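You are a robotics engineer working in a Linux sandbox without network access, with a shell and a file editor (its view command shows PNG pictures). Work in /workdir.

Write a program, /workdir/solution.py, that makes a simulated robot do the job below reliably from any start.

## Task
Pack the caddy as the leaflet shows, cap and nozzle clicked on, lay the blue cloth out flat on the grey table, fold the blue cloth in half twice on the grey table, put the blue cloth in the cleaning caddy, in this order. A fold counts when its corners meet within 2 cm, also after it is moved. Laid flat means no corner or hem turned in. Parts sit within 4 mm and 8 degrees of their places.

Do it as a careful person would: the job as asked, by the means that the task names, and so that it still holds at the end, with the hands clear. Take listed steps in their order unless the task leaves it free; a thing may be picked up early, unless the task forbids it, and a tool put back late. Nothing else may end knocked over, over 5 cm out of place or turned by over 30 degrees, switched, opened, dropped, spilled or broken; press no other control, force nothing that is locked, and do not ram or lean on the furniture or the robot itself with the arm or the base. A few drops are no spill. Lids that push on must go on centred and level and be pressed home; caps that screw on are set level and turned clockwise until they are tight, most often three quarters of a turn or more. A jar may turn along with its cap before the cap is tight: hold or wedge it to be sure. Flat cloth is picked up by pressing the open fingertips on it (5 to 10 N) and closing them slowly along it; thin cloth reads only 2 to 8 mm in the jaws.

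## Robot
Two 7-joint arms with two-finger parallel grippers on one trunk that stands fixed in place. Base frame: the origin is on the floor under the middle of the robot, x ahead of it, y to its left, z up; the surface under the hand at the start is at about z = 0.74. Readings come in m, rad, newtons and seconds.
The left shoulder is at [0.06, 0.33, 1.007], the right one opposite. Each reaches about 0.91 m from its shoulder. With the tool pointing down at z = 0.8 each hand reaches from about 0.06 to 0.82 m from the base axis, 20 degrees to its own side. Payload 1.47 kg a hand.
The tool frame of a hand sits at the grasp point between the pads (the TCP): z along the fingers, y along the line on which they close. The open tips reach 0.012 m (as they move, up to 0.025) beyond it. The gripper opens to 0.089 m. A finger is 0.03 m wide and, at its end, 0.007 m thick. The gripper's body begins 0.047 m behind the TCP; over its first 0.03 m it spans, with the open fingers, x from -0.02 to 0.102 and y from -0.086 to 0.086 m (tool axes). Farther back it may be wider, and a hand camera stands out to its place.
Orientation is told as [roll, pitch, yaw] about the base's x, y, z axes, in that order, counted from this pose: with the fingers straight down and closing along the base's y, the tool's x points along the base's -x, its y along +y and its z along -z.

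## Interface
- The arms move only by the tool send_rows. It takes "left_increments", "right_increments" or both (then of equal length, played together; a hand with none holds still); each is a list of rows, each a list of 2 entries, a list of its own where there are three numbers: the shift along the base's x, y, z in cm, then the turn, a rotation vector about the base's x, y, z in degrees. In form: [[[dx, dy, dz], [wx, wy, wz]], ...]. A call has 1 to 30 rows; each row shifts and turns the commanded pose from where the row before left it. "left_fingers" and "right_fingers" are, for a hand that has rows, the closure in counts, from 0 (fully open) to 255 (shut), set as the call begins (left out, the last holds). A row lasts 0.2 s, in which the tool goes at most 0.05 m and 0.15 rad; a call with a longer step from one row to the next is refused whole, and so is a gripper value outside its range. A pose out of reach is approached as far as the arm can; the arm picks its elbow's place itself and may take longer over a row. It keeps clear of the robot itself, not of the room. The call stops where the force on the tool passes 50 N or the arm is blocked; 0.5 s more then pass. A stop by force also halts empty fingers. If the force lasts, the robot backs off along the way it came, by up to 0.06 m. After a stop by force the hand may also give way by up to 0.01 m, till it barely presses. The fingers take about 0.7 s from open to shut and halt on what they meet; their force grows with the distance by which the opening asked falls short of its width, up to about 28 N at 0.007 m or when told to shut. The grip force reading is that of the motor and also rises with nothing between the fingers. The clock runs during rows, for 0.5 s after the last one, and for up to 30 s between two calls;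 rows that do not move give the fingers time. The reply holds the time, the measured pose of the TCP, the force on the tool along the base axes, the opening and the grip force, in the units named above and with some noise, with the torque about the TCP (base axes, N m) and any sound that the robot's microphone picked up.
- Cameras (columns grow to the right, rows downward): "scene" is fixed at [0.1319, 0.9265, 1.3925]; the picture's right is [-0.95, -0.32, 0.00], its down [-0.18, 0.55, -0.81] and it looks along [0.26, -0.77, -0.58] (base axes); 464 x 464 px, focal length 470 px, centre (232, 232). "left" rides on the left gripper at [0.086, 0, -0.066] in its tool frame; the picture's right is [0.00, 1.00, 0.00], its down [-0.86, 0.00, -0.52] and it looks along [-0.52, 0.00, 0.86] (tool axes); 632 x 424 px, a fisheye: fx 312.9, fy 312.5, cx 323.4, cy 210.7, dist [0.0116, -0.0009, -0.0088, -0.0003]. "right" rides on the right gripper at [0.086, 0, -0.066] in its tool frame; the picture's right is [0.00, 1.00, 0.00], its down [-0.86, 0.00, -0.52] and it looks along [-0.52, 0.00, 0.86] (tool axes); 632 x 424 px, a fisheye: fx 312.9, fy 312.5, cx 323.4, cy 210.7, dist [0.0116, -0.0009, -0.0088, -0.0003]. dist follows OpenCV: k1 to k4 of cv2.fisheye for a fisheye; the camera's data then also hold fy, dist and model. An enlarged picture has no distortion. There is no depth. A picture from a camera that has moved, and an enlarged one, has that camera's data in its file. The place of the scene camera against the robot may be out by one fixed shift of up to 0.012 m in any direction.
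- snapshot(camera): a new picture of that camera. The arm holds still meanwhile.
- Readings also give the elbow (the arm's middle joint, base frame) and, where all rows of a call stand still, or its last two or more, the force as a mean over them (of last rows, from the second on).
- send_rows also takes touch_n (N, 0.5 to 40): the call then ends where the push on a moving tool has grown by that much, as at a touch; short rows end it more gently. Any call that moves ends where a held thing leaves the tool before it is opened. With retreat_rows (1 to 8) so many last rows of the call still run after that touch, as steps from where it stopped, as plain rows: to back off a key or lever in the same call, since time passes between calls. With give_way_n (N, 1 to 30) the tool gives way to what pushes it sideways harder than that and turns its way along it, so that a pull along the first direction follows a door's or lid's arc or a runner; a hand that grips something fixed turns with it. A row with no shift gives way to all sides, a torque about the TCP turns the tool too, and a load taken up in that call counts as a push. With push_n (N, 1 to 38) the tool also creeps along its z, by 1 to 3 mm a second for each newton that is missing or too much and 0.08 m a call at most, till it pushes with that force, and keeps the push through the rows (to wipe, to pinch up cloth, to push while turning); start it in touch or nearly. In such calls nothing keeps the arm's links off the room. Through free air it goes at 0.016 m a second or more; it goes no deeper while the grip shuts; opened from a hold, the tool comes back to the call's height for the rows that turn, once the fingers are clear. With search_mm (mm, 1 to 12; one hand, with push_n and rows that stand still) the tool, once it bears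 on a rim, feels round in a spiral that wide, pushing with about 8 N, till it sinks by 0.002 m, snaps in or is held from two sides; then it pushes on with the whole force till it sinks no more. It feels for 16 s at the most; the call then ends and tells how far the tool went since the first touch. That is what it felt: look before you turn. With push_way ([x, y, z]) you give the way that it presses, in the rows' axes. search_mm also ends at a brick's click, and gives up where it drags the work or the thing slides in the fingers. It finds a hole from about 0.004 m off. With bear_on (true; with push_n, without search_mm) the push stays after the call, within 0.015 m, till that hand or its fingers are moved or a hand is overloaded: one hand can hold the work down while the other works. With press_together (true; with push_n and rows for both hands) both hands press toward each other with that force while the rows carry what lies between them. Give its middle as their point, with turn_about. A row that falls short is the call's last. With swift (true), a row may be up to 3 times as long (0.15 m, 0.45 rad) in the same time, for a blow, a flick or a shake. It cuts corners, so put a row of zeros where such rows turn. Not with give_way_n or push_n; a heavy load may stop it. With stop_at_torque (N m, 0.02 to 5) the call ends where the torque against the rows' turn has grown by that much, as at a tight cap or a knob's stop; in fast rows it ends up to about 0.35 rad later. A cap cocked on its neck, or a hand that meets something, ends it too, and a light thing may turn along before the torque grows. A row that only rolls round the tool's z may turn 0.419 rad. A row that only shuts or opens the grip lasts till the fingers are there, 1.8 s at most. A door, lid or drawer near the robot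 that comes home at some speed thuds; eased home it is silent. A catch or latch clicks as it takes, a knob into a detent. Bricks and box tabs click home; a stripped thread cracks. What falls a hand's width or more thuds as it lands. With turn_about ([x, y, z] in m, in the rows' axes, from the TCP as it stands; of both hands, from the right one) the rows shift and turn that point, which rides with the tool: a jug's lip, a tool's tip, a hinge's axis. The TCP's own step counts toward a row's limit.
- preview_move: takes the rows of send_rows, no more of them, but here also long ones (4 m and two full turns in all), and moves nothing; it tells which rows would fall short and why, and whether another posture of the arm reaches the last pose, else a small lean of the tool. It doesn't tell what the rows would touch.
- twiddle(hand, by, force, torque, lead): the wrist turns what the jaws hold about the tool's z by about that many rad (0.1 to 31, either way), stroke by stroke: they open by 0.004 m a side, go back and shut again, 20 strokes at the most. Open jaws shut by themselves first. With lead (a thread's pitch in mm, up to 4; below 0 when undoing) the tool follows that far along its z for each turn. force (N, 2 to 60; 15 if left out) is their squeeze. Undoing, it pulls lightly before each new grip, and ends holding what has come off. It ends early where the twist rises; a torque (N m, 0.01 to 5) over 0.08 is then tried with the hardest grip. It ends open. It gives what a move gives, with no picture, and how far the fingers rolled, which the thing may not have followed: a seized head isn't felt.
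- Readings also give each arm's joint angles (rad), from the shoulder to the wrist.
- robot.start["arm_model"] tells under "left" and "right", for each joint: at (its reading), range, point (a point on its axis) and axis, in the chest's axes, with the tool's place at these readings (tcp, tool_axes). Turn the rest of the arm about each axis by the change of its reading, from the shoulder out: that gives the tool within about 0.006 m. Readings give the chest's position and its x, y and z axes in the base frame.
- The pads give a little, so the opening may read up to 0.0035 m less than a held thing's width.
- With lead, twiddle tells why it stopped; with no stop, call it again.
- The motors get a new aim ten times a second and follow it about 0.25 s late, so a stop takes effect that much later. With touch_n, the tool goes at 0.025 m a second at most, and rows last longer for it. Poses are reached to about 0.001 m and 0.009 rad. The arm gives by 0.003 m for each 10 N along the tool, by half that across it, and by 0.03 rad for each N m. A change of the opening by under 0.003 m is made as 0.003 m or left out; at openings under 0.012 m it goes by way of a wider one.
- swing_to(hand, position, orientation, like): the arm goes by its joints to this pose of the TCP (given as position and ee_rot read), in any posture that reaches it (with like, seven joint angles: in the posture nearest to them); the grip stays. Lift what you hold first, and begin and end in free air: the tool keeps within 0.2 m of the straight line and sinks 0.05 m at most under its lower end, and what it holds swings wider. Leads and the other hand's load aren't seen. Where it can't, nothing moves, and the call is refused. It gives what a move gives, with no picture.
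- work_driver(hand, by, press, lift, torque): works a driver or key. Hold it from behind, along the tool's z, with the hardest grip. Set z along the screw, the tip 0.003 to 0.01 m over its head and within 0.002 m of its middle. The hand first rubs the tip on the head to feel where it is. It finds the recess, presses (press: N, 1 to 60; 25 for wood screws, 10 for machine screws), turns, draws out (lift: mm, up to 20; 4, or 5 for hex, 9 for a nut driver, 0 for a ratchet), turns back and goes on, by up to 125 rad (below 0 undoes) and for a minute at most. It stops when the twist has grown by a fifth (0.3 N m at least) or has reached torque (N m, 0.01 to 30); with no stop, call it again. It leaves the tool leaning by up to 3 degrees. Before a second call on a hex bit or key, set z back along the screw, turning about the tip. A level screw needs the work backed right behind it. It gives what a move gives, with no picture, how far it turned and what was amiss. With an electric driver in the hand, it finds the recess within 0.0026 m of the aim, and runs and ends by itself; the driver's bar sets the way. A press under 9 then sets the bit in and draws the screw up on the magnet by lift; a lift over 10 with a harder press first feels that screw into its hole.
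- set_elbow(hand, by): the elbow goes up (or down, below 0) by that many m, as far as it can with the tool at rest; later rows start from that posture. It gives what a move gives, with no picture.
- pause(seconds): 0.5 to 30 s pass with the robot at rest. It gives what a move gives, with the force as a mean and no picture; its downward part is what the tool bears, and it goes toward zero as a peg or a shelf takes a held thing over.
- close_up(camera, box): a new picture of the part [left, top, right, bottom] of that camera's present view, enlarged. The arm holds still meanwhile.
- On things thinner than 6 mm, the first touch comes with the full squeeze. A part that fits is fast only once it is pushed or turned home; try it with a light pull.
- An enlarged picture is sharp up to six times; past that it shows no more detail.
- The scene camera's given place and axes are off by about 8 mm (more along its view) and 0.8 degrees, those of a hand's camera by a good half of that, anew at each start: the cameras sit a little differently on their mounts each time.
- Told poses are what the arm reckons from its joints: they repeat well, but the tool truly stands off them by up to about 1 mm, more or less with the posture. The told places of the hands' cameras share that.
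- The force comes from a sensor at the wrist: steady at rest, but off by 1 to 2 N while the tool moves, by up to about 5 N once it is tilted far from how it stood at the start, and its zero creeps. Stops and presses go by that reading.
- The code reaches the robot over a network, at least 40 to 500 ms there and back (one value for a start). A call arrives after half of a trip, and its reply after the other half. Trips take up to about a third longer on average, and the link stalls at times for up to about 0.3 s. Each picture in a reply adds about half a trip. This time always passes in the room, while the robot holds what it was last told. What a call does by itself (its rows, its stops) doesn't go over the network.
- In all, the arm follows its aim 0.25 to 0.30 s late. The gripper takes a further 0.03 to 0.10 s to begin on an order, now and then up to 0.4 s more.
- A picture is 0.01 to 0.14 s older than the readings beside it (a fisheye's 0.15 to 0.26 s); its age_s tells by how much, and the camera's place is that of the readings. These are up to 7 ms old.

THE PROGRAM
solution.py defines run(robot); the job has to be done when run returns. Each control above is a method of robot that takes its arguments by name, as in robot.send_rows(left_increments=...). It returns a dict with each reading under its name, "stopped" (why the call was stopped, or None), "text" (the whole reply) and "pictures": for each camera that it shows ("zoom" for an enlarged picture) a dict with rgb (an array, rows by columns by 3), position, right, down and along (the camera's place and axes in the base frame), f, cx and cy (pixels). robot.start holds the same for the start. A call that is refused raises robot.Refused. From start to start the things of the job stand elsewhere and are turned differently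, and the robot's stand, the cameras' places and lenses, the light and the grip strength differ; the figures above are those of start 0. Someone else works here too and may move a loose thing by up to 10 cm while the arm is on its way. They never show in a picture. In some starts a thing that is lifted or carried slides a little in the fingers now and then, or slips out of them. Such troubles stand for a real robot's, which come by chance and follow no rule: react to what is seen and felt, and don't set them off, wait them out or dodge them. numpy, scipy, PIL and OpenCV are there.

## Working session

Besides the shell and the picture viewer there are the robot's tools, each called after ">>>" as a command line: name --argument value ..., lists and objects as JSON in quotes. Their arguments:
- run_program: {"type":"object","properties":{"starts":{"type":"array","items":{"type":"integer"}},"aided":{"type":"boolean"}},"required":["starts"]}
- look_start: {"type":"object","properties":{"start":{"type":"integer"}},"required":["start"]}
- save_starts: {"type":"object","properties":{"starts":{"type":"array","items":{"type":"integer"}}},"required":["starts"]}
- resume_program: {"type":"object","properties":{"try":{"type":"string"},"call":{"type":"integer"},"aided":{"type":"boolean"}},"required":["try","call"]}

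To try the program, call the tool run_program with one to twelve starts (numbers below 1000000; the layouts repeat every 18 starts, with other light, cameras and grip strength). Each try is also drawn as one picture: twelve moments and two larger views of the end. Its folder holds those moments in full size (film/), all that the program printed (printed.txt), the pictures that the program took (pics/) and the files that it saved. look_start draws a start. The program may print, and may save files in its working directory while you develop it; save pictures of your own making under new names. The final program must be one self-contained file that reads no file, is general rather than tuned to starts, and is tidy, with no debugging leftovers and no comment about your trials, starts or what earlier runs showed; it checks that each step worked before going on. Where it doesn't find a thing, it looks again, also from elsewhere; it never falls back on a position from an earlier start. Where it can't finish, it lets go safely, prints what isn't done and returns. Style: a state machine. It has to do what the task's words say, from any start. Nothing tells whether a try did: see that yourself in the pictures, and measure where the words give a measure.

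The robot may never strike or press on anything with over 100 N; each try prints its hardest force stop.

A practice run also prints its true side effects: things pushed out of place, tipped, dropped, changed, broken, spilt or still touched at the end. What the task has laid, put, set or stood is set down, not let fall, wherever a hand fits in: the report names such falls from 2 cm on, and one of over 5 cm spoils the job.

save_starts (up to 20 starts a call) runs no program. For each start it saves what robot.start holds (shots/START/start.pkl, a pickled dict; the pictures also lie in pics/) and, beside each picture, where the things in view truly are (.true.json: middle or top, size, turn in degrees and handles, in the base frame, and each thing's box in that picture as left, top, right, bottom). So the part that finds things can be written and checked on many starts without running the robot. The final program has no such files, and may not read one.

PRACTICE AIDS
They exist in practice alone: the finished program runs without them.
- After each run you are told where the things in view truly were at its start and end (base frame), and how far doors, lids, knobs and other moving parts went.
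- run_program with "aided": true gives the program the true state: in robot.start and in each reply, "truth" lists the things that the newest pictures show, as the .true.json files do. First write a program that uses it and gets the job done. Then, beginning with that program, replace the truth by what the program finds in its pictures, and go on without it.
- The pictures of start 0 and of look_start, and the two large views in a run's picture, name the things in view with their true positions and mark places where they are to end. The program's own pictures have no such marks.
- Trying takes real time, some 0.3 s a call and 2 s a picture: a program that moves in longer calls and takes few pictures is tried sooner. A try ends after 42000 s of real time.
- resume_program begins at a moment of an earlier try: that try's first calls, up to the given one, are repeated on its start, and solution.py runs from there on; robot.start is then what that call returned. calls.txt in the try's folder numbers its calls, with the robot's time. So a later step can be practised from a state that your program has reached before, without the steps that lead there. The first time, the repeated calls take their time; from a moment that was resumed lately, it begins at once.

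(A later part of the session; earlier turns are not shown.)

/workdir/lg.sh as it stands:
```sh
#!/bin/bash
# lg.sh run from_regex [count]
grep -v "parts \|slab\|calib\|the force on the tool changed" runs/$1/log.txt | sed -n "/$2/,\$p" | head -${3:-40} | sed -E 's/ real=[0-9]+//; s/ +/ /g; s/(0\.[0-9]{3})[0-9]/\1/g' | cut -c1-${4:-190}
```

>>> run_program --starts '[1,4,5,8,9,10,12,13,14,15,16,17]' --aided true

```text
start 1: the program ran to its end; ended at 329 s after 135 calls; force stops 0; side effects: none; picture: runs/023_start1/film.png
truly, at the start (base frame, m): cleaning caddy middle [0.453, -0.323, 0.755], turned -135.0 degrees; screen spray middle [0.612, 0.462, 0.759], turned 4.0 degrees; keyboard brush middle [0.486, 0.341, 0.802], turned -87.0 degrees; air blower middle [0.639, 0.314, 0.805], turned 128.0 degrees; spray cap middle [0.362, 0.298, 0.773], turned -163.0 degrees; blower nozzle middle [0.346, 0.393, 0.746], turned 98.0 degrees; blue cloth middle [0.441, 0.025, 0.761], its own corners [[0.445, 0.136, 0.741], [0.406, 0.023, 0.741], [0.403, -0.119, 0.741], [0.537, 0.071, 0.742]], 24% lying open; grey table top [0.595, 0.015, 0.74], turned 90.0 degrees; cleaning caddy top [0.427, -0.297, 0.745], turned -135.0 degrees; parts board middle [0.486, 0.341, 0.753], turned -87.0 degrees
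truly, at the end (base frame, m): cleaning caddy middle [0.453, -0.323, 0.755], turned -135.0 degrees; screen spray middle [0.597, -0.346, 0.798], turned 147.0 degrees; keyboard brush middle [0.537, -0.407, 0.802], turned -102.0 degrees; air blower middle [0.477, -0.467, 0.792], turned 8.0 degrees; spray cap middle [0.597, -0.346, 0.843], turned 139.0 degrees; blower nozzle middle [0.476, -0.468, 0.854], turned 90.0 degrees; blue cloth middle [0.441, 0.025, 0.761], its own corners [[0.445, 0.136, 0.741], [0.406, 0.023, 0.741], [0.403, -0.119, 0.741], [0.537, 0.071, 0.742]], 24% lying open; grey table top [0.595, 0.015, 0.74], turned 90.0 degrees; cleaning caddy top [0.428, -0.297, 0.745], turned -135.0 degrees; blue plug middle [0.482, -0.779, 0.746], turned 0.0 degrees; blue plug middle [0.534, -0.787, 0.746], turned 0.0 degrees
truly, parts that move: cardboard file low wall top turns from 90 (shut) to 0 (open) degrees: -0 at the start, -0 to -0 on the way, -0 at the end; cardboard file low inner wall turns from 90 (shut) to 0 (open) degrees: -0 at the start, -0 to -0 on the way, -0 at the end; cardboard file low outer wall turns from 90 (shut) to 0 (open) degrees: 0 at the start, 0 to 0 on the way, 0 at the end
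packed ['spray', 'brush', 'blower', 'cap', 'nozzle'] t=329

start 4: the program ran to its end; ended at 454 s after 179 calls; force stops 0; side effects: none; picture: runs/023_start4/film.png
truly, at the start (base frame, m): cleaning caddy middle [0.435, -0.289, 0.755], turned 151.0 degrees; screen spray middle [0.458, 0.396, 0.811], turned -94.0 degrees; keyboard brush middle [0.396, 0.401, 0.802], turned -94.0 degrees; air blower middle [0.52, 0.287, 0.766], turned 3.0 degrees; spray cap middle [0.224, 0.464, 0.754], turned -156.0 degrees; blower nozzle middle [0.409, 0.352, 0.746], turned -78.0 degrees; blue cloth middle [0.41, 0.029, 0.763], its own corners [[0.447, 0.132, 0.741], [0.374, 0.061, 0.741], [0.345, -0.113, 0.741], [0.52, 0.069, 0.742]], 26% lying open; grey table top [0.595, 0.015, 0.74], turned 90.0 degrees; cleaning caddy top [0.452, -0.257, 0.745], turned 151.0 degrees; parts board middle [0.396, 0.401, 0.753], turned -94.0 degrees
truly, at the end (base frame, m): cleaning caddy middle [0.489, -0.253, 0.755], turned 149.0 degrees; screen spray middle [0.502, -0.398, 0.798], turned 128.0 degrees; keyboard brush middle [0.429, -0.356, 0.802], turned 139.0 degrees; air blower middle [0.356, -0.311, 0.792], turned 41.0 degrees; spray cap middle [0.502, -0.398, 0.843], turned -11.0 degrees; blower nozzle middle [0.356, -0.31, 0.857], turned 90.0 degrees; blue cloth middle [0.414, 0.033, 0.764], its own corners [[0.446, 0.133, 0.741], [0.374, 0.061, 0.741], [0.396, -0.118, 0.762], [0.517, 0.079, 0.742]], 24% lying open; grey table top [0.595, 0.015, 0.74], turned 90.0 degrees; cleaning caddy top [0.507, -0.222, 0.745], turned 149.0 degrees; parts board middle [0.399, 0.423, 0.753], turned -96.0 degrees; caddy leaflet middle [0.852, 0.034, 0.873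], turned -94.0 degrees
truly, parts that move: cardboard file low outer wall turns from 90 (shut) to 0 (open) degrees: 0 at the start, 0 to 0 on the way, 0 at the end; cardboard file low wall top turns from 90 (shut) to 0 (open) degrees: -0 at the start, -0 to -0 on the way, -0 at the end
GIVEUP dev limit {'reach the spray': 4, 'pick up the spray': 2, 'carry the spray': 2, 'move the spray on': 1, 'find the spray': 2, 'seat the spray': 1, 'find the brush': 1, 'reach the brush': 1, 'pick up the brush': 1, 'carry the brush': 1, 'seat the brush': 1, 'find the blower': 1, 'reach the blower': 1, 'pick up the blower': 1, 'carry the blower': 1, 'seat the blower': 1, 'find the cap': 1, 'reach the cap': 2, 'pick up the cap': 2, 'carry the cap': 2, 'move the cap on': 1, 'seat the cap': 1, 'click the cap on': 1, 'find the nozzle': 5, 'reach the nozzle': 6, 'get at the nozzle': 2, 'pick up the nozzle': 1, 'carry the nozzle': 1, 'seat the nozzle': 1}
packed ['spray', 'brush', 'blower', 'cap'] t=453

start 5: the program ran to its end; ended at 333 s after 125 calls; force stops 0; side effects: none; picture: runs/023_start5/film.png
truly, at the start (base frame, m): cleaning caddy middle [0.417, -0.348, 0.755], turned 25.0 degrees; screen spray middle [0.561, 0.254, 0.758], turned -175.0 degrees; keyboard brush middle [0.393, 0.349, 0.802], turned -86.0 degrees; air blower middle [0.533, 0.464, 0.766], turned -2.0 degrees; spray cap middle [0.336, 0.379, 0.773], turned 66.0 degrees; blower nozzle middle [0.205, 0.307, 0.746], turned -29.0 degrees; blue cloth middle [0.45, 0.09, 0.759], its own corners [[0.491, 0.197, 0.741], [0.421, 0.1, 0.741], [0.368, -0.042, 0.741], [0.555, 0.11, 0.742]], 26% lying open; grey table top [0.595, 0.015, 0.74], turned 90.0 degrees; cleaning caddy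 top [0.432, -0.381, 0.745], turned 25.0 degrees; parts board middle [0.393, 0.349, 0.753], turned -86.0 degrees
truly, at the end (base frame, m): cleaning caddy middle [0.417, -0.348, 0.755], turned 25.0 degrees; screen spray middle [0.291, -0.276, 0.798], turned 123.0 degrees; keyboard brush middle [0.369, -0.24, 0.802], turned -130.0 degrees; air blower middle [0.446, -0.204, 0.792], turned 120.0 degrees; spray cap middle [0.291, -0.276, 0.843], turned -5.0 degrees; blower nozzle middle [0.205, 0.307, 0.746], turned -29.0 degrees; blue cloth middle [0.45, 0.09, 0.759], its own corners [[0.491, 0.197, 0.741], [0.421, 0.1, 0.741], [0.368, -0.042, 0.741], [0.555, 0.11, 0.742]], 26% lying open; grey table top [0.595, 0.015, 0.74], turned 90.0 degrees; cleaning caddy top [0.432, -0.38, 0.745], turned 25.0 degrees; parts board middle [0.392, 0.372, 0.753], turned -87.0 degrees
truly, parts that move: cardboard file low inner wall turns from 90 (shut) to 0 (open) degrees: -0 at the start, -0 to -0 on the way, -0 at the end
GIVEUP could not reach the nozzle
packed ['spray', 'brush', 'blower', 'cap'] t=333

start 8: the program ran to its end; ended at 482 s after 193 calls; force stops 0; side effects: none; picture: runs/023_start8/film.png
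truly, at the start (base frame, m): cleaning caddy middle [0.445, -0.357, 0.755], turned -143.0 degrees; screen spray middle [0.314, 0.271, 0.811], turned -145.0 degrees; keyboard brush middle [0.392, 0.246, 0.802], turned -106.0 degrees; air blower middle [0.61, 0.161, 0.766], turned 86.0 degrees; spray cap middle [0.421, 0.339, 0.755], turned -103.0 degrees; blower nozzle middle [0.265, 0.3, 0.764], turned 166.0 degrees; blue cloth middle [0.444, -0.012, 0.759], its own corners [[0.477, 0.078, 0.741], [0.372, 0.005, 0.741], [0.369, -0.109, 0.741], [0.568, 0.027, 0.746]], 28% lying open; grey table top [0.595, -0.085, 0.74], turned 90.0 degrees; cleaning caddy top [0.423, -0.328, 0.745], turned -143.0 degrees; parts board middle [0.392, 0.246, 0.753], turned -106.0 degrees; caddy leaflet middle [0.85, -0.087, 0.873], turned -86.0 degrees
truly, at the end (base frame, m): cleaning caddy middle [0.444, -0.357, 0.755], turned -143.0 degrees; screen spray middle [0.584, -0.399, 0.798], turned 141.0 degrees; keyboard brush middle [0.515, -0.452, 0.802], turned -166.0 degrees; air blower middle [0.339, -0.632, 0.766], turned 172.0 degrees; spray cap middle [0.584, -0.399, 0.843], turned -126.0 degrees; blower nozzle middle [0.453, -0.49, 0.767], turned 138.0 degrees; blue cloth middle [0.444, -0.012, 0.759], its own corners [[0.477, 0.078, 0.741], [0.372, 0.005, 0.741], [0.369, -0.109, 0.741], [0.568, 0.027, 0.746]], 28% lying open; grey table top [0.595, -0.085, 0.74], turned 90.0 degrees; cleaning caddy top [0.422, -0.328, 0.745], turned -143.0 degrees; teal t-shirt middle [0.813, -0.485, 0.776], its own corners (two of the hem, then the upper outer ends) [[0.734, -0.49, 0.745], [0.806, -0.482, 0.745], [0.863, -0.584, 0.745], [0.758, -0.409, 0.745]], the middle of its top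 edge [0.897, -0.508, 0.749], 20% lying open; returns basket middle [0.81, -0.495, 0.76], turned -90.0 degrees; blue plug middle [0.482, -0.879, 0.746], turned 0.0 degrees; blue plug middle [0.534, -0.887, 0.746], turned 0.0 degrees; green plug middle [0.58, -0.877, 0.746], turned 0.0 degrees
GIVEUP dev limit {'reach the spray': 2, 'pick up the spray': 1, 'carry the spray': 1, 'seat the spray': 1, 'find the brush': 1, 'reach the brush': 1, 'pick up the brush': 1, 'carry the brush': 1, 'seat the brush': 1, 'find the blower': 1, 'reach the blower': 2, 'pick up the blower': 2, 'carry the blower': 2, 'move the blower on': 1, 'seat the blower': 1, 'find the cap': 1, 'reach the cap': 2, 'pick up the cap': 2, 'carry the cap': 2, 'move the cap on': 1, 'seat the cap': 1, 'find the nozzle': 1, 'reach the nozzle': 8, 'pick up the nozzle': 2, 'carry the nozzle': 5, 'seat the nozzle': 5, 'see where the nozzle goes': 3, 'click the nozzle on': 1}
packed ['spray', 'brush', 'blower', 'cap'] t=482

start 9: the program ran to its end; ended at 261 s after 120 calls; force stops 0; side effects: none; picture: runs/023_start9/film.png
truly, at the start (base frame, m): cleaning caddy middle [0.485, -0.422, 0.755], turned 75.0 degrees; screen spray middle [0.331, 0.294, 0.811], turned 116.0 degrees; keyboard brush middle [0.457, 0.334, 0.802], turned -73.0 degrees; air blower middle [0.541, 0.243, 0.766], turned 60.0 degrees; spray cap middle [0.413, 0.25, 0.754], turned -163.0 degrees; blower nozzle middle [0.553, 0.427, 0.754], turned 178.0 degrees; blue cloth middle [0.418, 0.067, 0.762], its own corners [[0.452, 0.169, 0.741], [0.358, 0.083, 0.741], [0.358, -0.044, 0.741], [0.514, 0.126, 0.742]], 25% lying open; grey table top [0.595, -0.035, 0.74], turned 90.0 degrees; cleaning caddy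 top [0.52, -0.432, 0.745], turned 75.0 degrees; parts board middle [0.457, 0.334, 0.753], turned -73.0 degrees
truly, at the end (base frame, m): cleaning caddy middle [0.486, -0.423, 0.755], turned 75.0 degrees; screen spray middle [0.351, -0.475, 0.798], turned 25.0 degrees; keyboard brush middle [0.372, -0.394, 0.802], turned -102.0 degrees; air blower middle [0.394, -0.311, 0.792], turned 49.0 degrees; spray cap middle [0.351, -0.475, 0.843], turned -79.0 degrees; blower nozzle middle [0.394, -0.312, 0.853], turned 170.0 degrees; blue cloth middle [0.418, 0.067, 0.762], its own corners [[0.452, 0.169, 0.741], [0.358, 0.083, 0.741], [0.358, -0.044, 0.741], [0.514, 0.127, 0.742]], 26% lying open; grey table top [0.595, -0.035, 0.74], turned 90.0 degrees; cleaning caddy top [0.521, -0.432, 0.745], turned 75.0 degrees; blue plug middle [0.482, -0.829, 0.746], turned 0.0 degrees
truly, parts that move: cardboard file first side turns from 90 (shut) to 0 (open) degrees: -0 at the start, -0 to -0 on the way, -0 at the end; cardboard file second side turns from 90 (shut) to 0 (open) degrees: -0 at the start, -0 to -0 on the way, -0 at the end; cardboard file second side low ear turns from 90 (shut) to 0 (open) degrees: 0 at the start, 0 to 0 on the way, 0 at the end
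packed ['spray', 'brush', 'blower', 'cap', 'nozzle'] t=260

start 10: the program ran to its end; ended at 330 s after 139 calls; force stops 0; side effects: none; picture: runs/023_start10/film.png
truly, at the start (base frame, m): cleaning caddy middle [0.448, -0.497, 0.755], turned 4.0 degrees; screen spray middle [0.3, 0.389, 0.758], turned -108.0 degrees; keyboard brush middle [0.518, 0.302, 0.802], turned -108.0 degrees; air blower middle [0.626, 0.145, 0.766], turned 155.0 degrees; spray cap middle [0.469, 0.416, 0.755], turned 111.0 degrees; blower nozzle middle [0.536, 0.235, 0.746], turned 39.0 degrees; blue cloth middle [0.441, 0.042, 0.761], its own corners [[0.474, 0.15, 0.741], [0.4, 0.071, 0.741], [0.377, -0.086, 0.741], [0.559, 0.046, 0.745]], 24% lying open; grey table top [0.595, -0.085, 0.74], turned 90.0 degrees; cleaning caddy top [0.45, -0.533, 0.745], turned 4.0 degrees; parts board middle [0.518, 0.302, 0.753], turned -108.0 degrees
truly, at the end (base frame, m): cleaning caddy middle [0.449, -0.499, 0.755], turned 4.0 degrees; screen spray middle [0.357, -0.387, 0.798], turned 65.0 degrees; keyboard brush middle [0.441, -0.382, 0.802], turned -139.0 degrees; air blower middle [0.526, -0.376, 0.792], turned 123.0 degrees; spray cap middle [0.357, -0.387, 0.843], turned 56.0 degrees; blower nozzle middle [0.527, -0.376, 0.853], turned 72.0 degrees; blue cloth middle [0.441, 0.042, 0.761], its own corners [[0.474, 0.15, 0.741], [0.4, 0.071, 0.741], [0.377, -0.086, 0.741], [0.559, 0.046, 0.745]], 24% lying open; grey table top [0.595, -0.085, 0.74], turned 90.0 degrees; cleaning caddy top [0.451, -0.535, 0.745], turned 4.0 degrees; blue plug middle [0.482, -0.879, 0.746], turned 0.0 degrees
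packed ['spray', 'brush', 'blower', 'cap', 'nozzle'] t=330

start 12: the program ran to its end; ended at 350 s after 145 calls; force stops 0; side effects: none; picture: runs/023_start12/film.png
truly, at the start (base frame, m): cleaning caddy middle [0.446, -0.427, 0.755], turned 46.0 degrees; screen spray middle [0.567, 0.428, 0.759], turned 169.0 degrees; keyboard brush middle [0.512, 0.303, 0.802], turned -100.0 degrees; air blower middle [0.731, 0.195, 0.766], turned 20.0 degrees; spray cap middle [0.648, 0.318, 0.773], turned -69.0 degrees; blower nozzle middle [0.424, 0.266, 0.746], turned -140.0 degrees; blue cloth middle [0.493, -0.031, 0.763], its own corners [[0.51, 0.071, 0.741], [0.452, -0.034, 0.741], [0.469, -0.177, 0.741], [0.566, 0.043, 0.747]], 26% lying open; grey table top [0.595, -0.085, 0.74], turned 90.0 degrees; cleaning caddy top [0.472, -0.452, 0.745], turned 46.0 degrees; parts board middle [0.512, 0.303, 0.753], turned -100.0 degrees
truly, at the end (base frame, m): cleaning caddy middle [0.447, -0.426, 0.755], turned 45.0 degrees; screen spray middle [0.304, -0.402, 0.798], turned -40.0 degrees; keyboard brush middle [0.364, -0.341, 0.802], turned -129.0 degrees; air blower middle [0.424, -0.282, 0.792], turned -81.0 degrees; spray cap middle [0.304, -0.402, 0.843], turned -114.0 degrees; blower nozzle middle [0.424, 0.266, 0.746], turned -140.0 degrees; blue cloth middle [0.493, -0.031, 0.763], its own corners [[0.51, 0.071, 0.741], [0.452, -0.034, 0.741], [0.469, -0.177, 0.741], [0.566, 0.043, 0.747]], 26% lying open; grey table top [0.595, -0.085, 0.74], turned 90.0 degrees; cleaning caddy top [0.472, -0.451, 0.745], turned 45.0 degrees; caddy leaflet middle [0.843, -0.08, 0.873], turned -97.0 degrees
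truly, parts that move: cardboard file low inner wall turns from 90 (shut) to 0 (open) degrees: -0 at the start, -0 to -0 on the way, -0 at the end; cardboard file low wall top turns from 90 (shut) to 0 (open) degrees: -0 at the start, -0 to -0 on the way, -0 at the end; cardboard file low outer wall turns from 90 (shut) to 0 (open) degrees: 0 at the start, 0 to 0 on the way, 0 at the end
GIVEUP dev limit {'reach the spray': 1, 'pick up the spray': 1, 'carry the spray': 1, 'seat the spray': 1, 'find the brush': 1, 'reach the brush': 1, 'pick up the brush': 1, 'carry the brush': 1, 'seat the brush': 1, 'find the blower': 1, 'reach the blower': 2, 'pick up the blower': 2, 'carry the blower': 2, 'move the blower on': 1, 'seat the blower': 1, 'find the cap': 1, 'reach the cap': 2, 'pick up the cap': 1, 'carry the cap': 1, 'seat the cap': 1, 'click the cap on': 1, 'find the nozzle': 5, 'reach the nozzle': 4, 'get at the nozzle': 1}
packed ['spray', 'brush', 'blower', 'cap'] t=350

start 13: the program ran to its end; ended at 294 s after 105 calls; force stops 0; side effects: none; picture: runs/023_start13/film.png
truly, at the start (base frame, m): cleaning caddy middle [0.453, -0.346, 0.755], turned 119.0 degrees; screen spray middle [0.36, 0.147, 0.759], turned 4.0 degrees; keyboard brush middle [0.382, 0.275, 0.802], turned -84.0 degrees; air blower middle [0.533, 0.298, 0.805], turned -96.0 degrees; spray cap middle [0.454, 0.306, 0.773], turned -95.0 degrees; blower nozzle middle [0.348, 0.271, 0.764], turned 99.0 degrees; blue cloth middle [0.392, -0.056, 0.763], its own corners [[0.403, 0.055, 0.741], [0.338, -0.037, 0.741], [0.352, -0.171, 0.741], [0.481, 0.006, 0.741]], 23% lying open; grey table top [0.595, -0.085, 0.74], turned 90.0 degrees; cleaning caddy top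 [0.484, -0.329, 0.745], turned 119.0 degrees; parts board middle [0.382, 0.275, 0.753], turned -84.0 degrees; caddy leaflet middle [0.845, -0.112, 0.873], turned -89.0 degrees
truly, at the end (base frame, m): cleaning caddy middle [0.449, -0.344, 0.755], turned 118.0 degrees; screen spray middle [0.384, -0.475, 0.798], turned -153.0 degrees; keyboard brush middle [0.344, -0.4, 0.802], turned 171.0 degrees; air blower middle [0.306, -0.326, 0.792], turned -96.0 degrees; spray cap middle [0.384, -0.475, 0.843], turned 175.0 degrees; blower nozzle middle [0.348, 0.271, 0.764], turned 99.0 degrees; blue cloth middle [0.392, -0.056, 0.763], its own corners [[0.403, 0.055, 0.741], [0.338, -0.037, 0.741], [0.352, -0.171, 0.741], [0.481, 0.006, 0.741]], 23% lying open; grey table top [0.595, -0.085, 0.74], turned 90.0 degrees; cleaning caddy top [0.481, -0.327, 0.745], turned 118.0 degrees; parts board middle [0.382, 0.275, 0.753], turned -84.0 degrees; blue plug middle [0.482, -0.879, 0.746], turned 0.0 degrees
GIVEUP could not get at the nozzle
packed ['spray', 'brush', 'blower', 'cap'] t=294

start 14: the program ran to its end; ended at 173 s after 59 calls; force stops 0; side effects: none; picture: runs/023_start14/film.png
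truly, at the start (base frame, m): cleaning caddy middle [0.457, -0.304, 0.755], turned 121.0 degrees; screen spray middle [0.438, 0.257, 0.758], turned 174.0 degrees; keyboard brush middle [0.421, 0.372, 0.802], turned -98.0 degrees; air blower middle [0.562, 0.317, 0.805], turned -147.0 degrees; spray cap middle [0.478, 0.438, 0.754], turned 126.0 degrees; blower nozzle middle [0.553, 0.422, 0.746], turned 152.0 degrees; blue cloth middle [0.391, 0.142, 0.757], its own corners [[0.431, 0.231, 0.741], [0.339, 0.173, 0.741], [0.301, 0.052, 0.741], [0.519, 0.174, 0.744]], 29% lying open; grey table top [0.595, 0.015, 0.74], turned 90.0 degrees; cleaning caddy top [0.488, -0.286, 0.745], turned 121.0 degrees; parts board middle [0.421, 0.372, 0.753], turned -98.0 degrees
truly, at the end (base frame, m): cleaning caddy middle [0.457, -0.304, 0.755], turned 121.0 degrees; screen spray middle [0.359, -0.101, 0.759], turned 120.0 degrees; keyboard brush middle [0.421, 0.372, 0.802], turned -98.0 degrees; air blower middle [0.562, 0.317, 0.805], turned -147.0 degrees; spray cap middle [0.478, 0.438, 0.754], turned 126.0 degrees; blower nozzle middle [0.553, 0.422, 0.746], turned 152.0 degrees; blue cloth middle [0.391, 0.142, 0.757], its own corners [[0.431, 0.231, 0.741], [0.339, 0.173, 0.741], [0.301, 0.052, 0.741], [0.519, 0.174, 0.744]], 29% lying open; grey table top [0.595, 0.015, 0.74], turned 90.0 degrees; cleaning caddy top [0.488, -0.286, 0.745], turned 121.0 degrees; blue plug middle [0.482, -0.78, 0.746], turned 0.0 degrees; blue plug middle [0.534, -0.788, 0.746], turned 0.0 degrees; green plug middle [0.58, -0.777, 0.746], turned 0.0 degrees
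GIVEUP dev limit {'reach the spray': 8, 'pick up the spray': 1, 'carry the spray': 1, 'move the spray on': 1, 'find the spray': 5}
packed [] t=172

start 15: the program ran to its end; ended at 411 s after 157 calls; force stops 0; side effects: cc nozzle is still touched; picture: runs/023_start15/film.png
truly, at the start (base frame, m): cleaning caddy middle [0.44, -0.427, 0.755], turned -82.0 degrees; screen spray middle [0.369, 0.281, 0.811], turned -76.0 degrees; keyboard brush middle [0.488, 0.251, 0.802], turned -96.0 degrees; air blower middle [0.643, 0.229, 0.805], turned 50.0 degrees; spray cap middle [0.438, 0.325, 0.754], turned 174.0 degrees; blower nozzle middle [0.42, 0.223, 0.764], turned -133.0 degrees; blue cloth middle [0.462, 0.008, 0.76], its own corners [[0.506, 0.095, 0.741], [0.416, 0.042, 0.741], [0.382, -0.106, 0.741], [0.585, 0.013, 0.744]], 27% lying open; grey table top [0.595, -0.085, 0.74], turned 90.0 degrees; cleaning caddy top [0.404, -0.432, 0.745], turned -82.0 degrees; parts board middle [0.488, 0.251, 0.753], turned -96.0 degrees
truly, at the end (base frame, m): cleaning caddy middle [0.436, -0.424, 0.755], turned -83.0 degrees; screen spray middle [0.544, -0.326, 0.798], turned -137.0 degrees; keyboard brush middle [0.554, -0.411, 0.802], turned -143.0 degrees; air blower middle [0.462, -0.562, 0.902], turned 76.0 degrees; spray cap middle [0.544, -0.326, 0.843], turned 59.0 degrees; blower nozzle middle [0.512, -0.53, 0.916], turned -93.0 degrees; blue cloth middle [0.462, 0.008, 0.76], its own corners [[0.506, 0.095, 0.741], [0.416, 0.042, 0.741], [0.382, -0.106, 0.741], [0.585, 0.013, 0.744]], 27% lying open; grey table top [0.595, -0.085, 0.74], turned 90.0 degrees; cleaning caddy top [0.4, -0.429, 0.745], turned -83.0 degrees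; teal t-shirt middle [0.813, -0.485, 0.776], its own corners (two of the hem, then the upper outer ends) [[0.734, -0.49, 0.745], [0.806, -0.482, 0.745], [0.863, -0.584, 0.745], [0.758, -0.409, 0.745]], the middle of its top edge [0.897, -0.508, 0.749], 20% lying open; returns basket middle [0.81, -0.495, 0.76], turned -90.0 degrees; blue plug middle [0.482, -0.879, 0.746], turned 0.0 degrees; green plug middle [0.58, -0.877, 0.746], turned 0.0 degrees; blue plug middle [0.534, -0.887, 0.746], turned 0.0 degrees; green plug middle [0.632, -0.885, 0.746], turned 0.0 degrees
truly, parts that move: cardboard file first side turns from 90 (shut) to 0 (open) degrees: -0 at the start, -0 to -0 on the way, -0 at the end; cardboard file first side low ear turns from 90 (shut) to 0 (open) degrees: 0 at the start, 0 to 0 on the way, 0 at the end; cardboard file low outer wall turns from 90 (shut) to 0 (open) degrees: 0 at the start, 0 to 0 on the way, 0 at the end; cardboard file second side turns from 90 (shut) to 0 (open) degrees: -0 at the start, -0 to -0 on the way, -0 at the end; cardboard file second side low ear turns from 90 (shut) to 0 (open) degrees: 0 at the start, 0 to 0 on the way, 0 at the end; cardboard file low wall top turns from 90 (shut) to 0 (open) degrees: -0 at the start, -0 to -0 on the way, -0 at the end; cardboard file low inner wall turns from 90 (shut) to 0 (open) degrees: -0 at the start, -0 to -0 on the way, -0 at the end
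GIVEUP could not see where the nozzle goes
packed ['spray', 'brush', 'blower', 'cap'] t=410

start 16: the program ran to its end; ended at 295 s after 122 calls; force stops 0; side effects: none; picture: runs/023_start16/film.png
truly, at the start (base frame, m): cleaning caddy middle [0.446, -0.447, 0.755], turned 39.0 degrees; screen spray middle [0.449, 0.298, 0.811], turned -95.0 degrees; keyboard brush middle [0.387, 0.304, 0.802], turned -95.0 degrees; air blower middle [0.244, 0.428, 0.766], turned -8.0 degrees; spray cap middle [0.255, 0.278, 0.773], turned 152.0 degrees; blower nozzle middle [0.344, 0.345, 0.764], turned 89.0 degrees; blue cloth middle [0.454, -0.088, 0.761], its own corners [[0.472, 0.016, 0.741], [0.422, -0.083, 0.741], [0.406, -0.22, 0.741], [0.557, -0.029, 0.742]], 27% lying open; grey table top [0.595, -0.085, 0.74], turned 90.0 degrees; cleaning caddy top [0.469, -0.476, 0.745], turned 39.0 degrees; parts board middle [0.387, 0.304, 0.753], turned -95.0 degrees; teal t-shirt middle [0.813, -0.486, 0.776], its own corners (two of the hem, then the upper outer ends) [[0.734, -0.49, 0.745], [0.806, -0.482, 0.745], [0.862, -0.584, 0.745], [0.758, -0.409, 0.745]], the middle of its top edge [0.897, -0.509, 0.749], 20% lying open
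truly, at the end (base frame, m): cleaning caddy middle [0.445, -0.446, 0.755], turned 39.0 degrees; screen spray middle [0.305, -0.407, 0.798], turned -79.0 degrees; keyboard brush middle [0.373, -0.354, 0.802], turned -127.0 degrees; air blower middle [0.439, -0.301, 0.792], turned -132.0 degrees; spray cap middle [0.305, -0.407, 0.843], turned 57.0 degrees; blower nozzle middle [0.439, -0.301, 0.853], turned -76.0 degrees; blue cloth middle [0.454, -0.088, 0.761], its own corners [[0.472, 0.016, 0.741], [0.422, -0.083, 0.741], [0.406, -0.22, 0.741], [0.557, -0.029, 0.742]], 27% lying open; grey table top [0.595, -0.085, 0.74], turned 90.0 degrees; cleaning caddy top [0.468, -0.474, 0.745], turned 39.0 degrees
packed ['spray', 'brush', 'blower', 'cap', 'nozzle'] t=295

start 17: the program ran to its end; ended at 281 s after 97 calls; force stops 0; side effects: cc brush is still touched; picture: runs/023_start17/film.png
truly, at the start (base frame, m): cleaning caddy middle [0.434, -0.47, 0.755], turned 94.0 degrees; screen spray middle [0.387, 0.134, 0.758], turned -3.0 degrees; keyboard brush middle [0.375, 0.266, 0.802], turned -92.0 degrees; air blower middle [0.486, 0.373, 0.766], turned 166.0 degrees; spray cap middle [0.472, 0.245, 0.773], turned 160.0 degrees; blower nozzle middle [0.396, 0.301, 0.764], turned -120.0 degrees; blue cloth middle [0.444, -0.077, 0.762], its own corners [[0.463, 0.032, 0.741], [0.378, -0.064, 0.741], [0.397, -0.206, 0.741], [0.536, -0.008, 0.742]], 27% lying open; grey table top [0.595, -0.085, 0.74], turned 90.0 degrees; cleaning caddy top [0.47, -0.467, 0.745], turned 94.0 degrees; parts board middle [0.375, 0.266, 0.753], turned -92.0 degrees; teal t-shirt middle [0.813, -0.485, 0.776], its own corners (two of the hem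, then the upper outer ends) [[0.734, -0.49, 0.745], [0.806, -0.482, 0.745], [0.863, -0.584, 0.745], [0.758, -0.409, 0.745]], the middle of its top edge [0.897, -0.508, 0.749], 20% lying open; returns basket middle [0.81, -0.495, 0.76], turned -90.0 degrees
truly, at the end (base frame, m): cleaning caddy middle [0.434, -0.469, 0.755], turned 94.0 degrees; screen spray middle [0.322, -0.561, 0.798], turned -107.0 degrees; keyboard brush middle [0.073, -0.14, 0.75], turned -178.0 degrees; air blower middle [0.486, 0.373, 0.766], turned 166.0 degrees; spray cap middle [0.472, 0.245, 0.773], turned 160.0 degrees; blower nozzle middle [0.396, 0.301, 0.764], turned -120.0 degrees; blue cloth middle [0.444, -0.077, 0.762], its own corners [[0.463, 0.032, 0.741], [0.378, -0.064, 0.741], [0.397, -0.206, 0.741], [0.536, -0.008, 0.742]], 27% lying open; grey table top [0.595, -0.085, 0.74], turned 90.0 degrees; cleaning caddy top [0.469, -0.467, 0.745], turned 94.0 degrees; caddy leaflet middle [0.864, -0.074, 0.873], turned -89.0 degrees
truly, parts that move: cardboard file first side turns from 90 (shut) to 0 (open) degrees: -0 at the start, -0 to -0 on the way, -0 at the end
GIVEUP dev limit {'reach the spray': 1, 'pick up the spray': 1, 'carry the spray': 1, 'seat the spray': 1, 'find the brush': 5, 'reach the brush': 6, 'pick up the brush': 3, 'carry the brush': 3, 'seat the brush': 1}
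packed ['spray'] t=281
```

```bash
cd /workdir; for s in 4 5 12 13; do echo "=== $s"; ./lg.sh 023_start$s "FIND_PART nozzle" 34 170; done
```

```text
=== 4
#124 t=306.8 FIND_PART nozzle | r [ 0.449 -0.430 0.905] gap 88.8
#126 t=310.9 REACH_FOR_PART nozzle | r [ 0.449 -0.430 0.905] gap 88.8
 plan NO PLAN
 change_posture right [ 0.250 -0.640 1.0203] [-1.031 -0.389 0.009 2.271 0.003 1.257 -0.424]
 see nozzle s0.96 [0.407 0.352 0.745] t100.0 ERR[-1.4 0.4 -0.1] T100
 plan NO PLAN
#131 t=322.5 MAKE_ROOM nozzle | l [0.392 0.359 0.888] gap 88.8
#135 t=332.3 FIND_PART nozzle | l [0.358 0.345 0.832] gap 0.0
#137 t=334.8 REACH_FOR_PART nozzle | l [0.380 0.330 1.0588] gap 88.8
 plan left g95/16 2.11: az0 ln-4 c0.54 o23 > az225 ln95 c0.94 o34 FINAL
 see nozzle s0.93 [0.407 0.352 0.745] t100.0 ERR[-1.3 0. -0.1] T100
 plan left g95/16 2.06: az2 ln-4 c0.54 o23 > az225 ln95 c0.94 o34 FINAL
#139 t=339.9 GRASP_PART nozzle | l [0.411 0.351 0.833] gap 88.8
#142 t=346.8 CARRY_PART nozzle | l [0.403 0.351 0.767] gap 14.7
 seat True caddy s0.73 base blower s0.85 [ 0.304 -0.348 0.790] t0.3 ERR[ 0.7 1.6 -1.2] T0
 change_posture left [ 0.365 -0.288 1.0196] [ 0.726 0.874 0.017 1.257 1.607 1.651 -2.124]
#147 t=360.3 AIM_PART nozzle | l [ 0.364 -0.288 0.867] gap 14.7
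 held nominal nozzle s1.00 [ 0.350 -0.302 0.875] t0.4 ERR[-0.4 0.6 -1.5] T1 | fit nozzle s0.57 [ 0.35 -0.303 0.876] t0.5 ERR[-1. -0.1 -0.7] T1 d_tool [ 0.7 -0. 0.9] dang 
#148 t=360.3 SEAT_PART nozzle | l [ 0.364 -0.288 0.867] gap 14.7
 down 11.3 F [-3. 2.4 -1.1]
 #151 send_rows STOP stopped in row 3 (left hand): the arm was blocked (hand on something outside); the commanded pose is now the m
 #151 send_rows TEXT the left tool went since the first touch: [0.001, -0.006, -0.006] | the left wrist leant on something, up to 58 N | hardest press of base, trunk or a
 press 36 {'search_mm': 5} z 0.847 F [-3.2 2.6 -2.8] gap 14.7 False [0.308, -0.355, 0.858]
 #152 send_rows STOP stopped in row 4 (left hand): the arm was blocked (hand on something outside); the commanded pose is now the m
 #152 send_rows TEXT the left wrist leant on something, up to 51 N | hardest press of base, trunk or arm so far: 57 N
 press 37 {} z 0.846 F [-3.1 2.6 -2.9] gap 14.7 False [0.313, -0.361, 0.857]
 #153 send_rows TEXT the left wrist leant on something, up to 11 N | hardest press of base, trunk or arm so far: 57 N
 press 2 {} z 0.846 F [-3.3 3.4 -2.3] gap 14.7 False [0.314, -0.36, 0.858]
 #154 send_rows TEXT the left wrist leant on something, up to 13 N | hardest press of base, trunk or arm so far: 57 N
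 #155 send_rows TEXT the left wrist leant on something, up to 17 N | hardest press of base, trunk or arm so far: 57 N
#155 t=388.0 CHECK_SEAT nozzle | l [ 0.371 -0.302 0.846] gap 34.9
 #156 send_rows TEXT the left wrist leant on something, up to 12 N | hardest press of base, trunk or arm so far: 57 N
#157 t=389.4 REACH_FOR_PART nozzle | l [ 0.373 -0.302 0.847] gap 88.8
 plan right g0/12 1.07: az299 ln6 c0.62 o34 > az300 ln0 c0.27 o34 FINAL
=== 5
#78 t=182.4 FIND_PART nozzle | l [ 0.293 -0.274 0.926] gap 88.8
#83 t=195.0 REACH_FOR_PART nozzle | l [0.380 0.330 1.0596] gap 88.8
 plan right g95/16 2.49: az75 ln-4 c1.12 o23 > az104 ln95 c0.72 o34 FINAL
 #86 send_rows TEXT right hand out of reach, approached as far as the arm can: row 2 (row 2: the arm would meet the other arm; short by 0.024 m and 0.035 rad)
 NOT ARRIVED right [ 58.3 -26.7 96.1] q [ 1.107 0.756 0.269 1.068 -0.215 1.419 0.124] want [1.3442 0.858 0. 1.1446 0.003 1.2253 0.034]
#86 t=209.1 REACH_FOR_PART nozzle | l [0.249 0.640 1.0198] gap 88.8
 plan right g95/16 3.83: az75 ln-4 c2.62 o23 > az104 ln95 c0.72 o34 FINAL
 #87 send_rows TEXT right hand out of reach, approached as far as the arm can: row 1 (row 1: the arm would meet the other arm; short by 0.039 m and 0.035 rad)
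 NOT ARRIVED right [ 57.8 -26.8 95.3] q [ 1.105 0.752 0.269 1.077 -0.215 1.414 0.126] want [1.3442 0.858 0. 1.1446 0.003 1.2253 0.034]
#87 t=211.3 REACH_FOR_PART nozzle | l [0.249 0.640 1.0199] gap 88.8
 plan right g-100/0 4.16: az252 ln0 c2.00 o34 > az240 ln0 c0.00 o34 @0.64,-0.06
 #88 send_rows TEXT right hand out of reach, approached as far as the arm can: row 20 (row 20: the arm would meet the other arm; short by 0.025 m and 0.14 rad)
 NOT ARRIVED right [ 0.2 3.7 47.5] q [ 1.271 0.668 -0.044 1.347 0.262 1.18 2.32 ] want [1.2301 0.688 0.000 1.4633 0.302 1.0255 2.9467]
#88 t=217.5 REACH_FOR_PART nozzle | l [0.249 0.640 1.0198] gap 88.8
 plan left g-100/0 4.42: az252 ln0 c2.22 o34 > az240 ln0 c0.00 o34 @0.58,-0.07
 see nozzle s0.00 [0.324 0.303 0.745] t100.0 ERR[119.4 -3.9 -0.1] T100
 plan NO PLAN
#93 t=234.4 MAKE_ROOM nozzle | l [0.221 0.278 0.834] gap 88.8
#97 t=250.6 FIND_PART nozzle | l [0.373 0.291 0.831] gap 0.0
#99 t=253.1 REACH_FOR_PART nozzle | l [0.380 0.330 1.0595] gap 88.8
 plan left g-100/0 4.23: az252 ln0 c2.03 o34 > az240 ln0 c0.00 o34 @0.58,-0.07
 see None
#102 t=261.9 FIND_PART nozzle | l [0.221 0.279 0.834 ] gap 88.8
 change_posture left [ 0.299 -0.000 1.02 ] [ 1.121 -0.41 0.049 2.402 -0.572 1.002 1.443]
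#109 t=280.6 REACH_FOR_PART nozzle | l [0.301 0.000 1.0594] gap 88.8
 plan left g100/0 4.22: az72 ln0 c2.03 o34 > az59 ln0 c0.00 o34 @0.60,-0.06
 see nozzle s0.73 [0.204 0.306 0.745] t100.0 ERR[-0.2 -0.4 -0.1] T100
 plan right g95/16 5.02: az70 ln-5 c3.62 o34 > az104 ln95 c0.74 o34 FINAL
#111 t=293.8 REACH_FOR_PART nozzle | r [ 0.251 -0.639 1.0188] gap 88.8
 plan right g95/16 5.02: az70 ln-5 c3.62 o34 > az104 ln95 c0.74 o34 FINAL
 change_posture left [0.249 0.640 1.0204] [-1.04 -0.386 0.014 2.267 0.007 1.26 -0.428]
 #116 send_rows TEXT right hand out of reach, approached as far as the arm can: row 2 (row 2: the arm would meet the other arm; short by 0.02 m and 0.035 rad)
 NOT ARRIVED right [ 53. -25.7 96. ] q [ 1.159 0.737 0.187 1.089 -0.159 1.4 0.171] want [1.3436 0.858 0. 1.1459 0.010 1.2243 0.106]
#116 t=313.8 REACH_FOR_PART nozzle | r [0.258 0.282 0.928] gap 88.8
=== 12
#102 t=240.4 FIND_PART nozzle | r [ 0.300 -0.401 0.903] gap 88.8
#104 t=244.0 REACH_FOR_PART nozzle | r [ 0.300 -0.401 0.903] gap 88.8
 plan NO PLAN
 see None
#108 t=249.8 FIND_PART nozzle | r [ 0.25 -0.640 1.0198] gap 88.8
#110 t=252.9 REACH_FOR_PART nozzle | r [ 0.250 -0.640 1.0198] gap 88.8
 plan right g90/16 1.63: az165 ln-10 c0.06 o34 > az284 ln89 c0.58 o34 FINAL
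 see nozzle s0.96 [0.423 0.263 0.745] t100.0 ERR[-0.4 -2.2 -0.1] T100
 plan NO PLAN
#114 t=266.6 MAKE_ROOM nozzle | l [0.250 0.639 1.02 ] gap 88.8
#120 t=285.3 FIND_PART nozzle | l [0.469 0.250 0.832] gap 0.0
#126 t=295.9 REACH_FOR_PART nozzle | l [0.299 0.47 1.0582] gap 88.8
 plan right g90/16 2.24: az165 ln-10 c0.68 o23 > az284 ln89 c0.58 o34 FINAL
 see None
#131 t=309.3 FIND_PART nozzle | l [0.250 0.640 1.0202] gap 88.8
#137 t=327.6 REACH_FOR_PART nozzle | l [0.540 0.199 1.0587] gap 88.8
 plan NO PLAN
 see None
#140 t=331.6 FIND_PART nozzle | l [0.489 0.022 0.888] gap 88.8
#145 t=349.9 REACH_FOR_PART nozzle | l [0.250 0.640 1.0189] gap 88.8
GIVEUP dev limit {'reach the spray': 1, 'pick up the spray': 1, 'carry the spray': 1, 'seat the spray': 1, 'find the brush': 1, 'reach the brush': 1, 'pick up the brush':
=== 13
#86 t=227.9 FIND_PART nozzle | r [ 0.374 -0.43 0.923] gap 88.7
#88 t=232.0 REACH_FOR_PART nozzle | r [ 0.374 -0.43 0.923] gap 88.7
 plan NO PLAN
 change_posture right [ 0.249 -0.640 1.0205] [-1.031 -0.386 0.009 2.265 0.005 1.264 -0.424]
 see nozzle s0.88 [0.348 0.271 0.763] t100.0 ERR[ 0.9 0.8 -0.1] T100
 plan NO PLAN
#93 t=247.7 MAKE_ROOM nozzle | l [0.350 0.280 0.900] gap 88.7
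#93 t=247.7 FIND_PART nozzle | l [0.350 0.280 0.900] gap 88.7
#95 t=254.9 REACH_FOR_PART nozzle | l [0.381 0.33 1.0592] gap 88.7
 plan NO PLAN
 see nozzle s0.93 [0.348 0.271 0.763] t100.0 ERR[ 0.7 0.8 -0.1] T100
 plan NO PLAN
#97 t=262.8 MAKE_ROOM nozzle | l [0.350 0.280 0.898] gap 88.7
#97 t=262.8 FIND_PART nozzle | l [0.350 0.280 0.898] gap 88.7
#99 t=270.2 REACH_FOR_PART nozzle | l [0.380 0.329 1.0591] gap 88.7
 plan NO PLAN
 see nozzle s0.89 [0.348 0.271 0.763] t100.0 ERR[ 0.7 0.8 -0.1] T100
 plan NO PLAN
#101 t=278.4 MAKE_ROOM nozzle | l [0.350 0.281 0.900] gap 88.7
#101 t=278.4 FIND_PART nozzle | l [0.350 0.281 0.900] gap 88.7
#103 t=285.6 REACH_FOR_PART nozzle | l [0.380 0.330 1.0592] gap 88.7
 plan NO PLAN
 see nozzle s0.89 [0.348 0.272 0.763] t100.0 ERR[ 0.6 1. -0.1] T100
 plan NO PLAN
#105 t=293.7 MAKE_ROOM nozzle | l [0.351 0.281 0.898] gap 88.7
GIVEUP could not get at the nozzle
```

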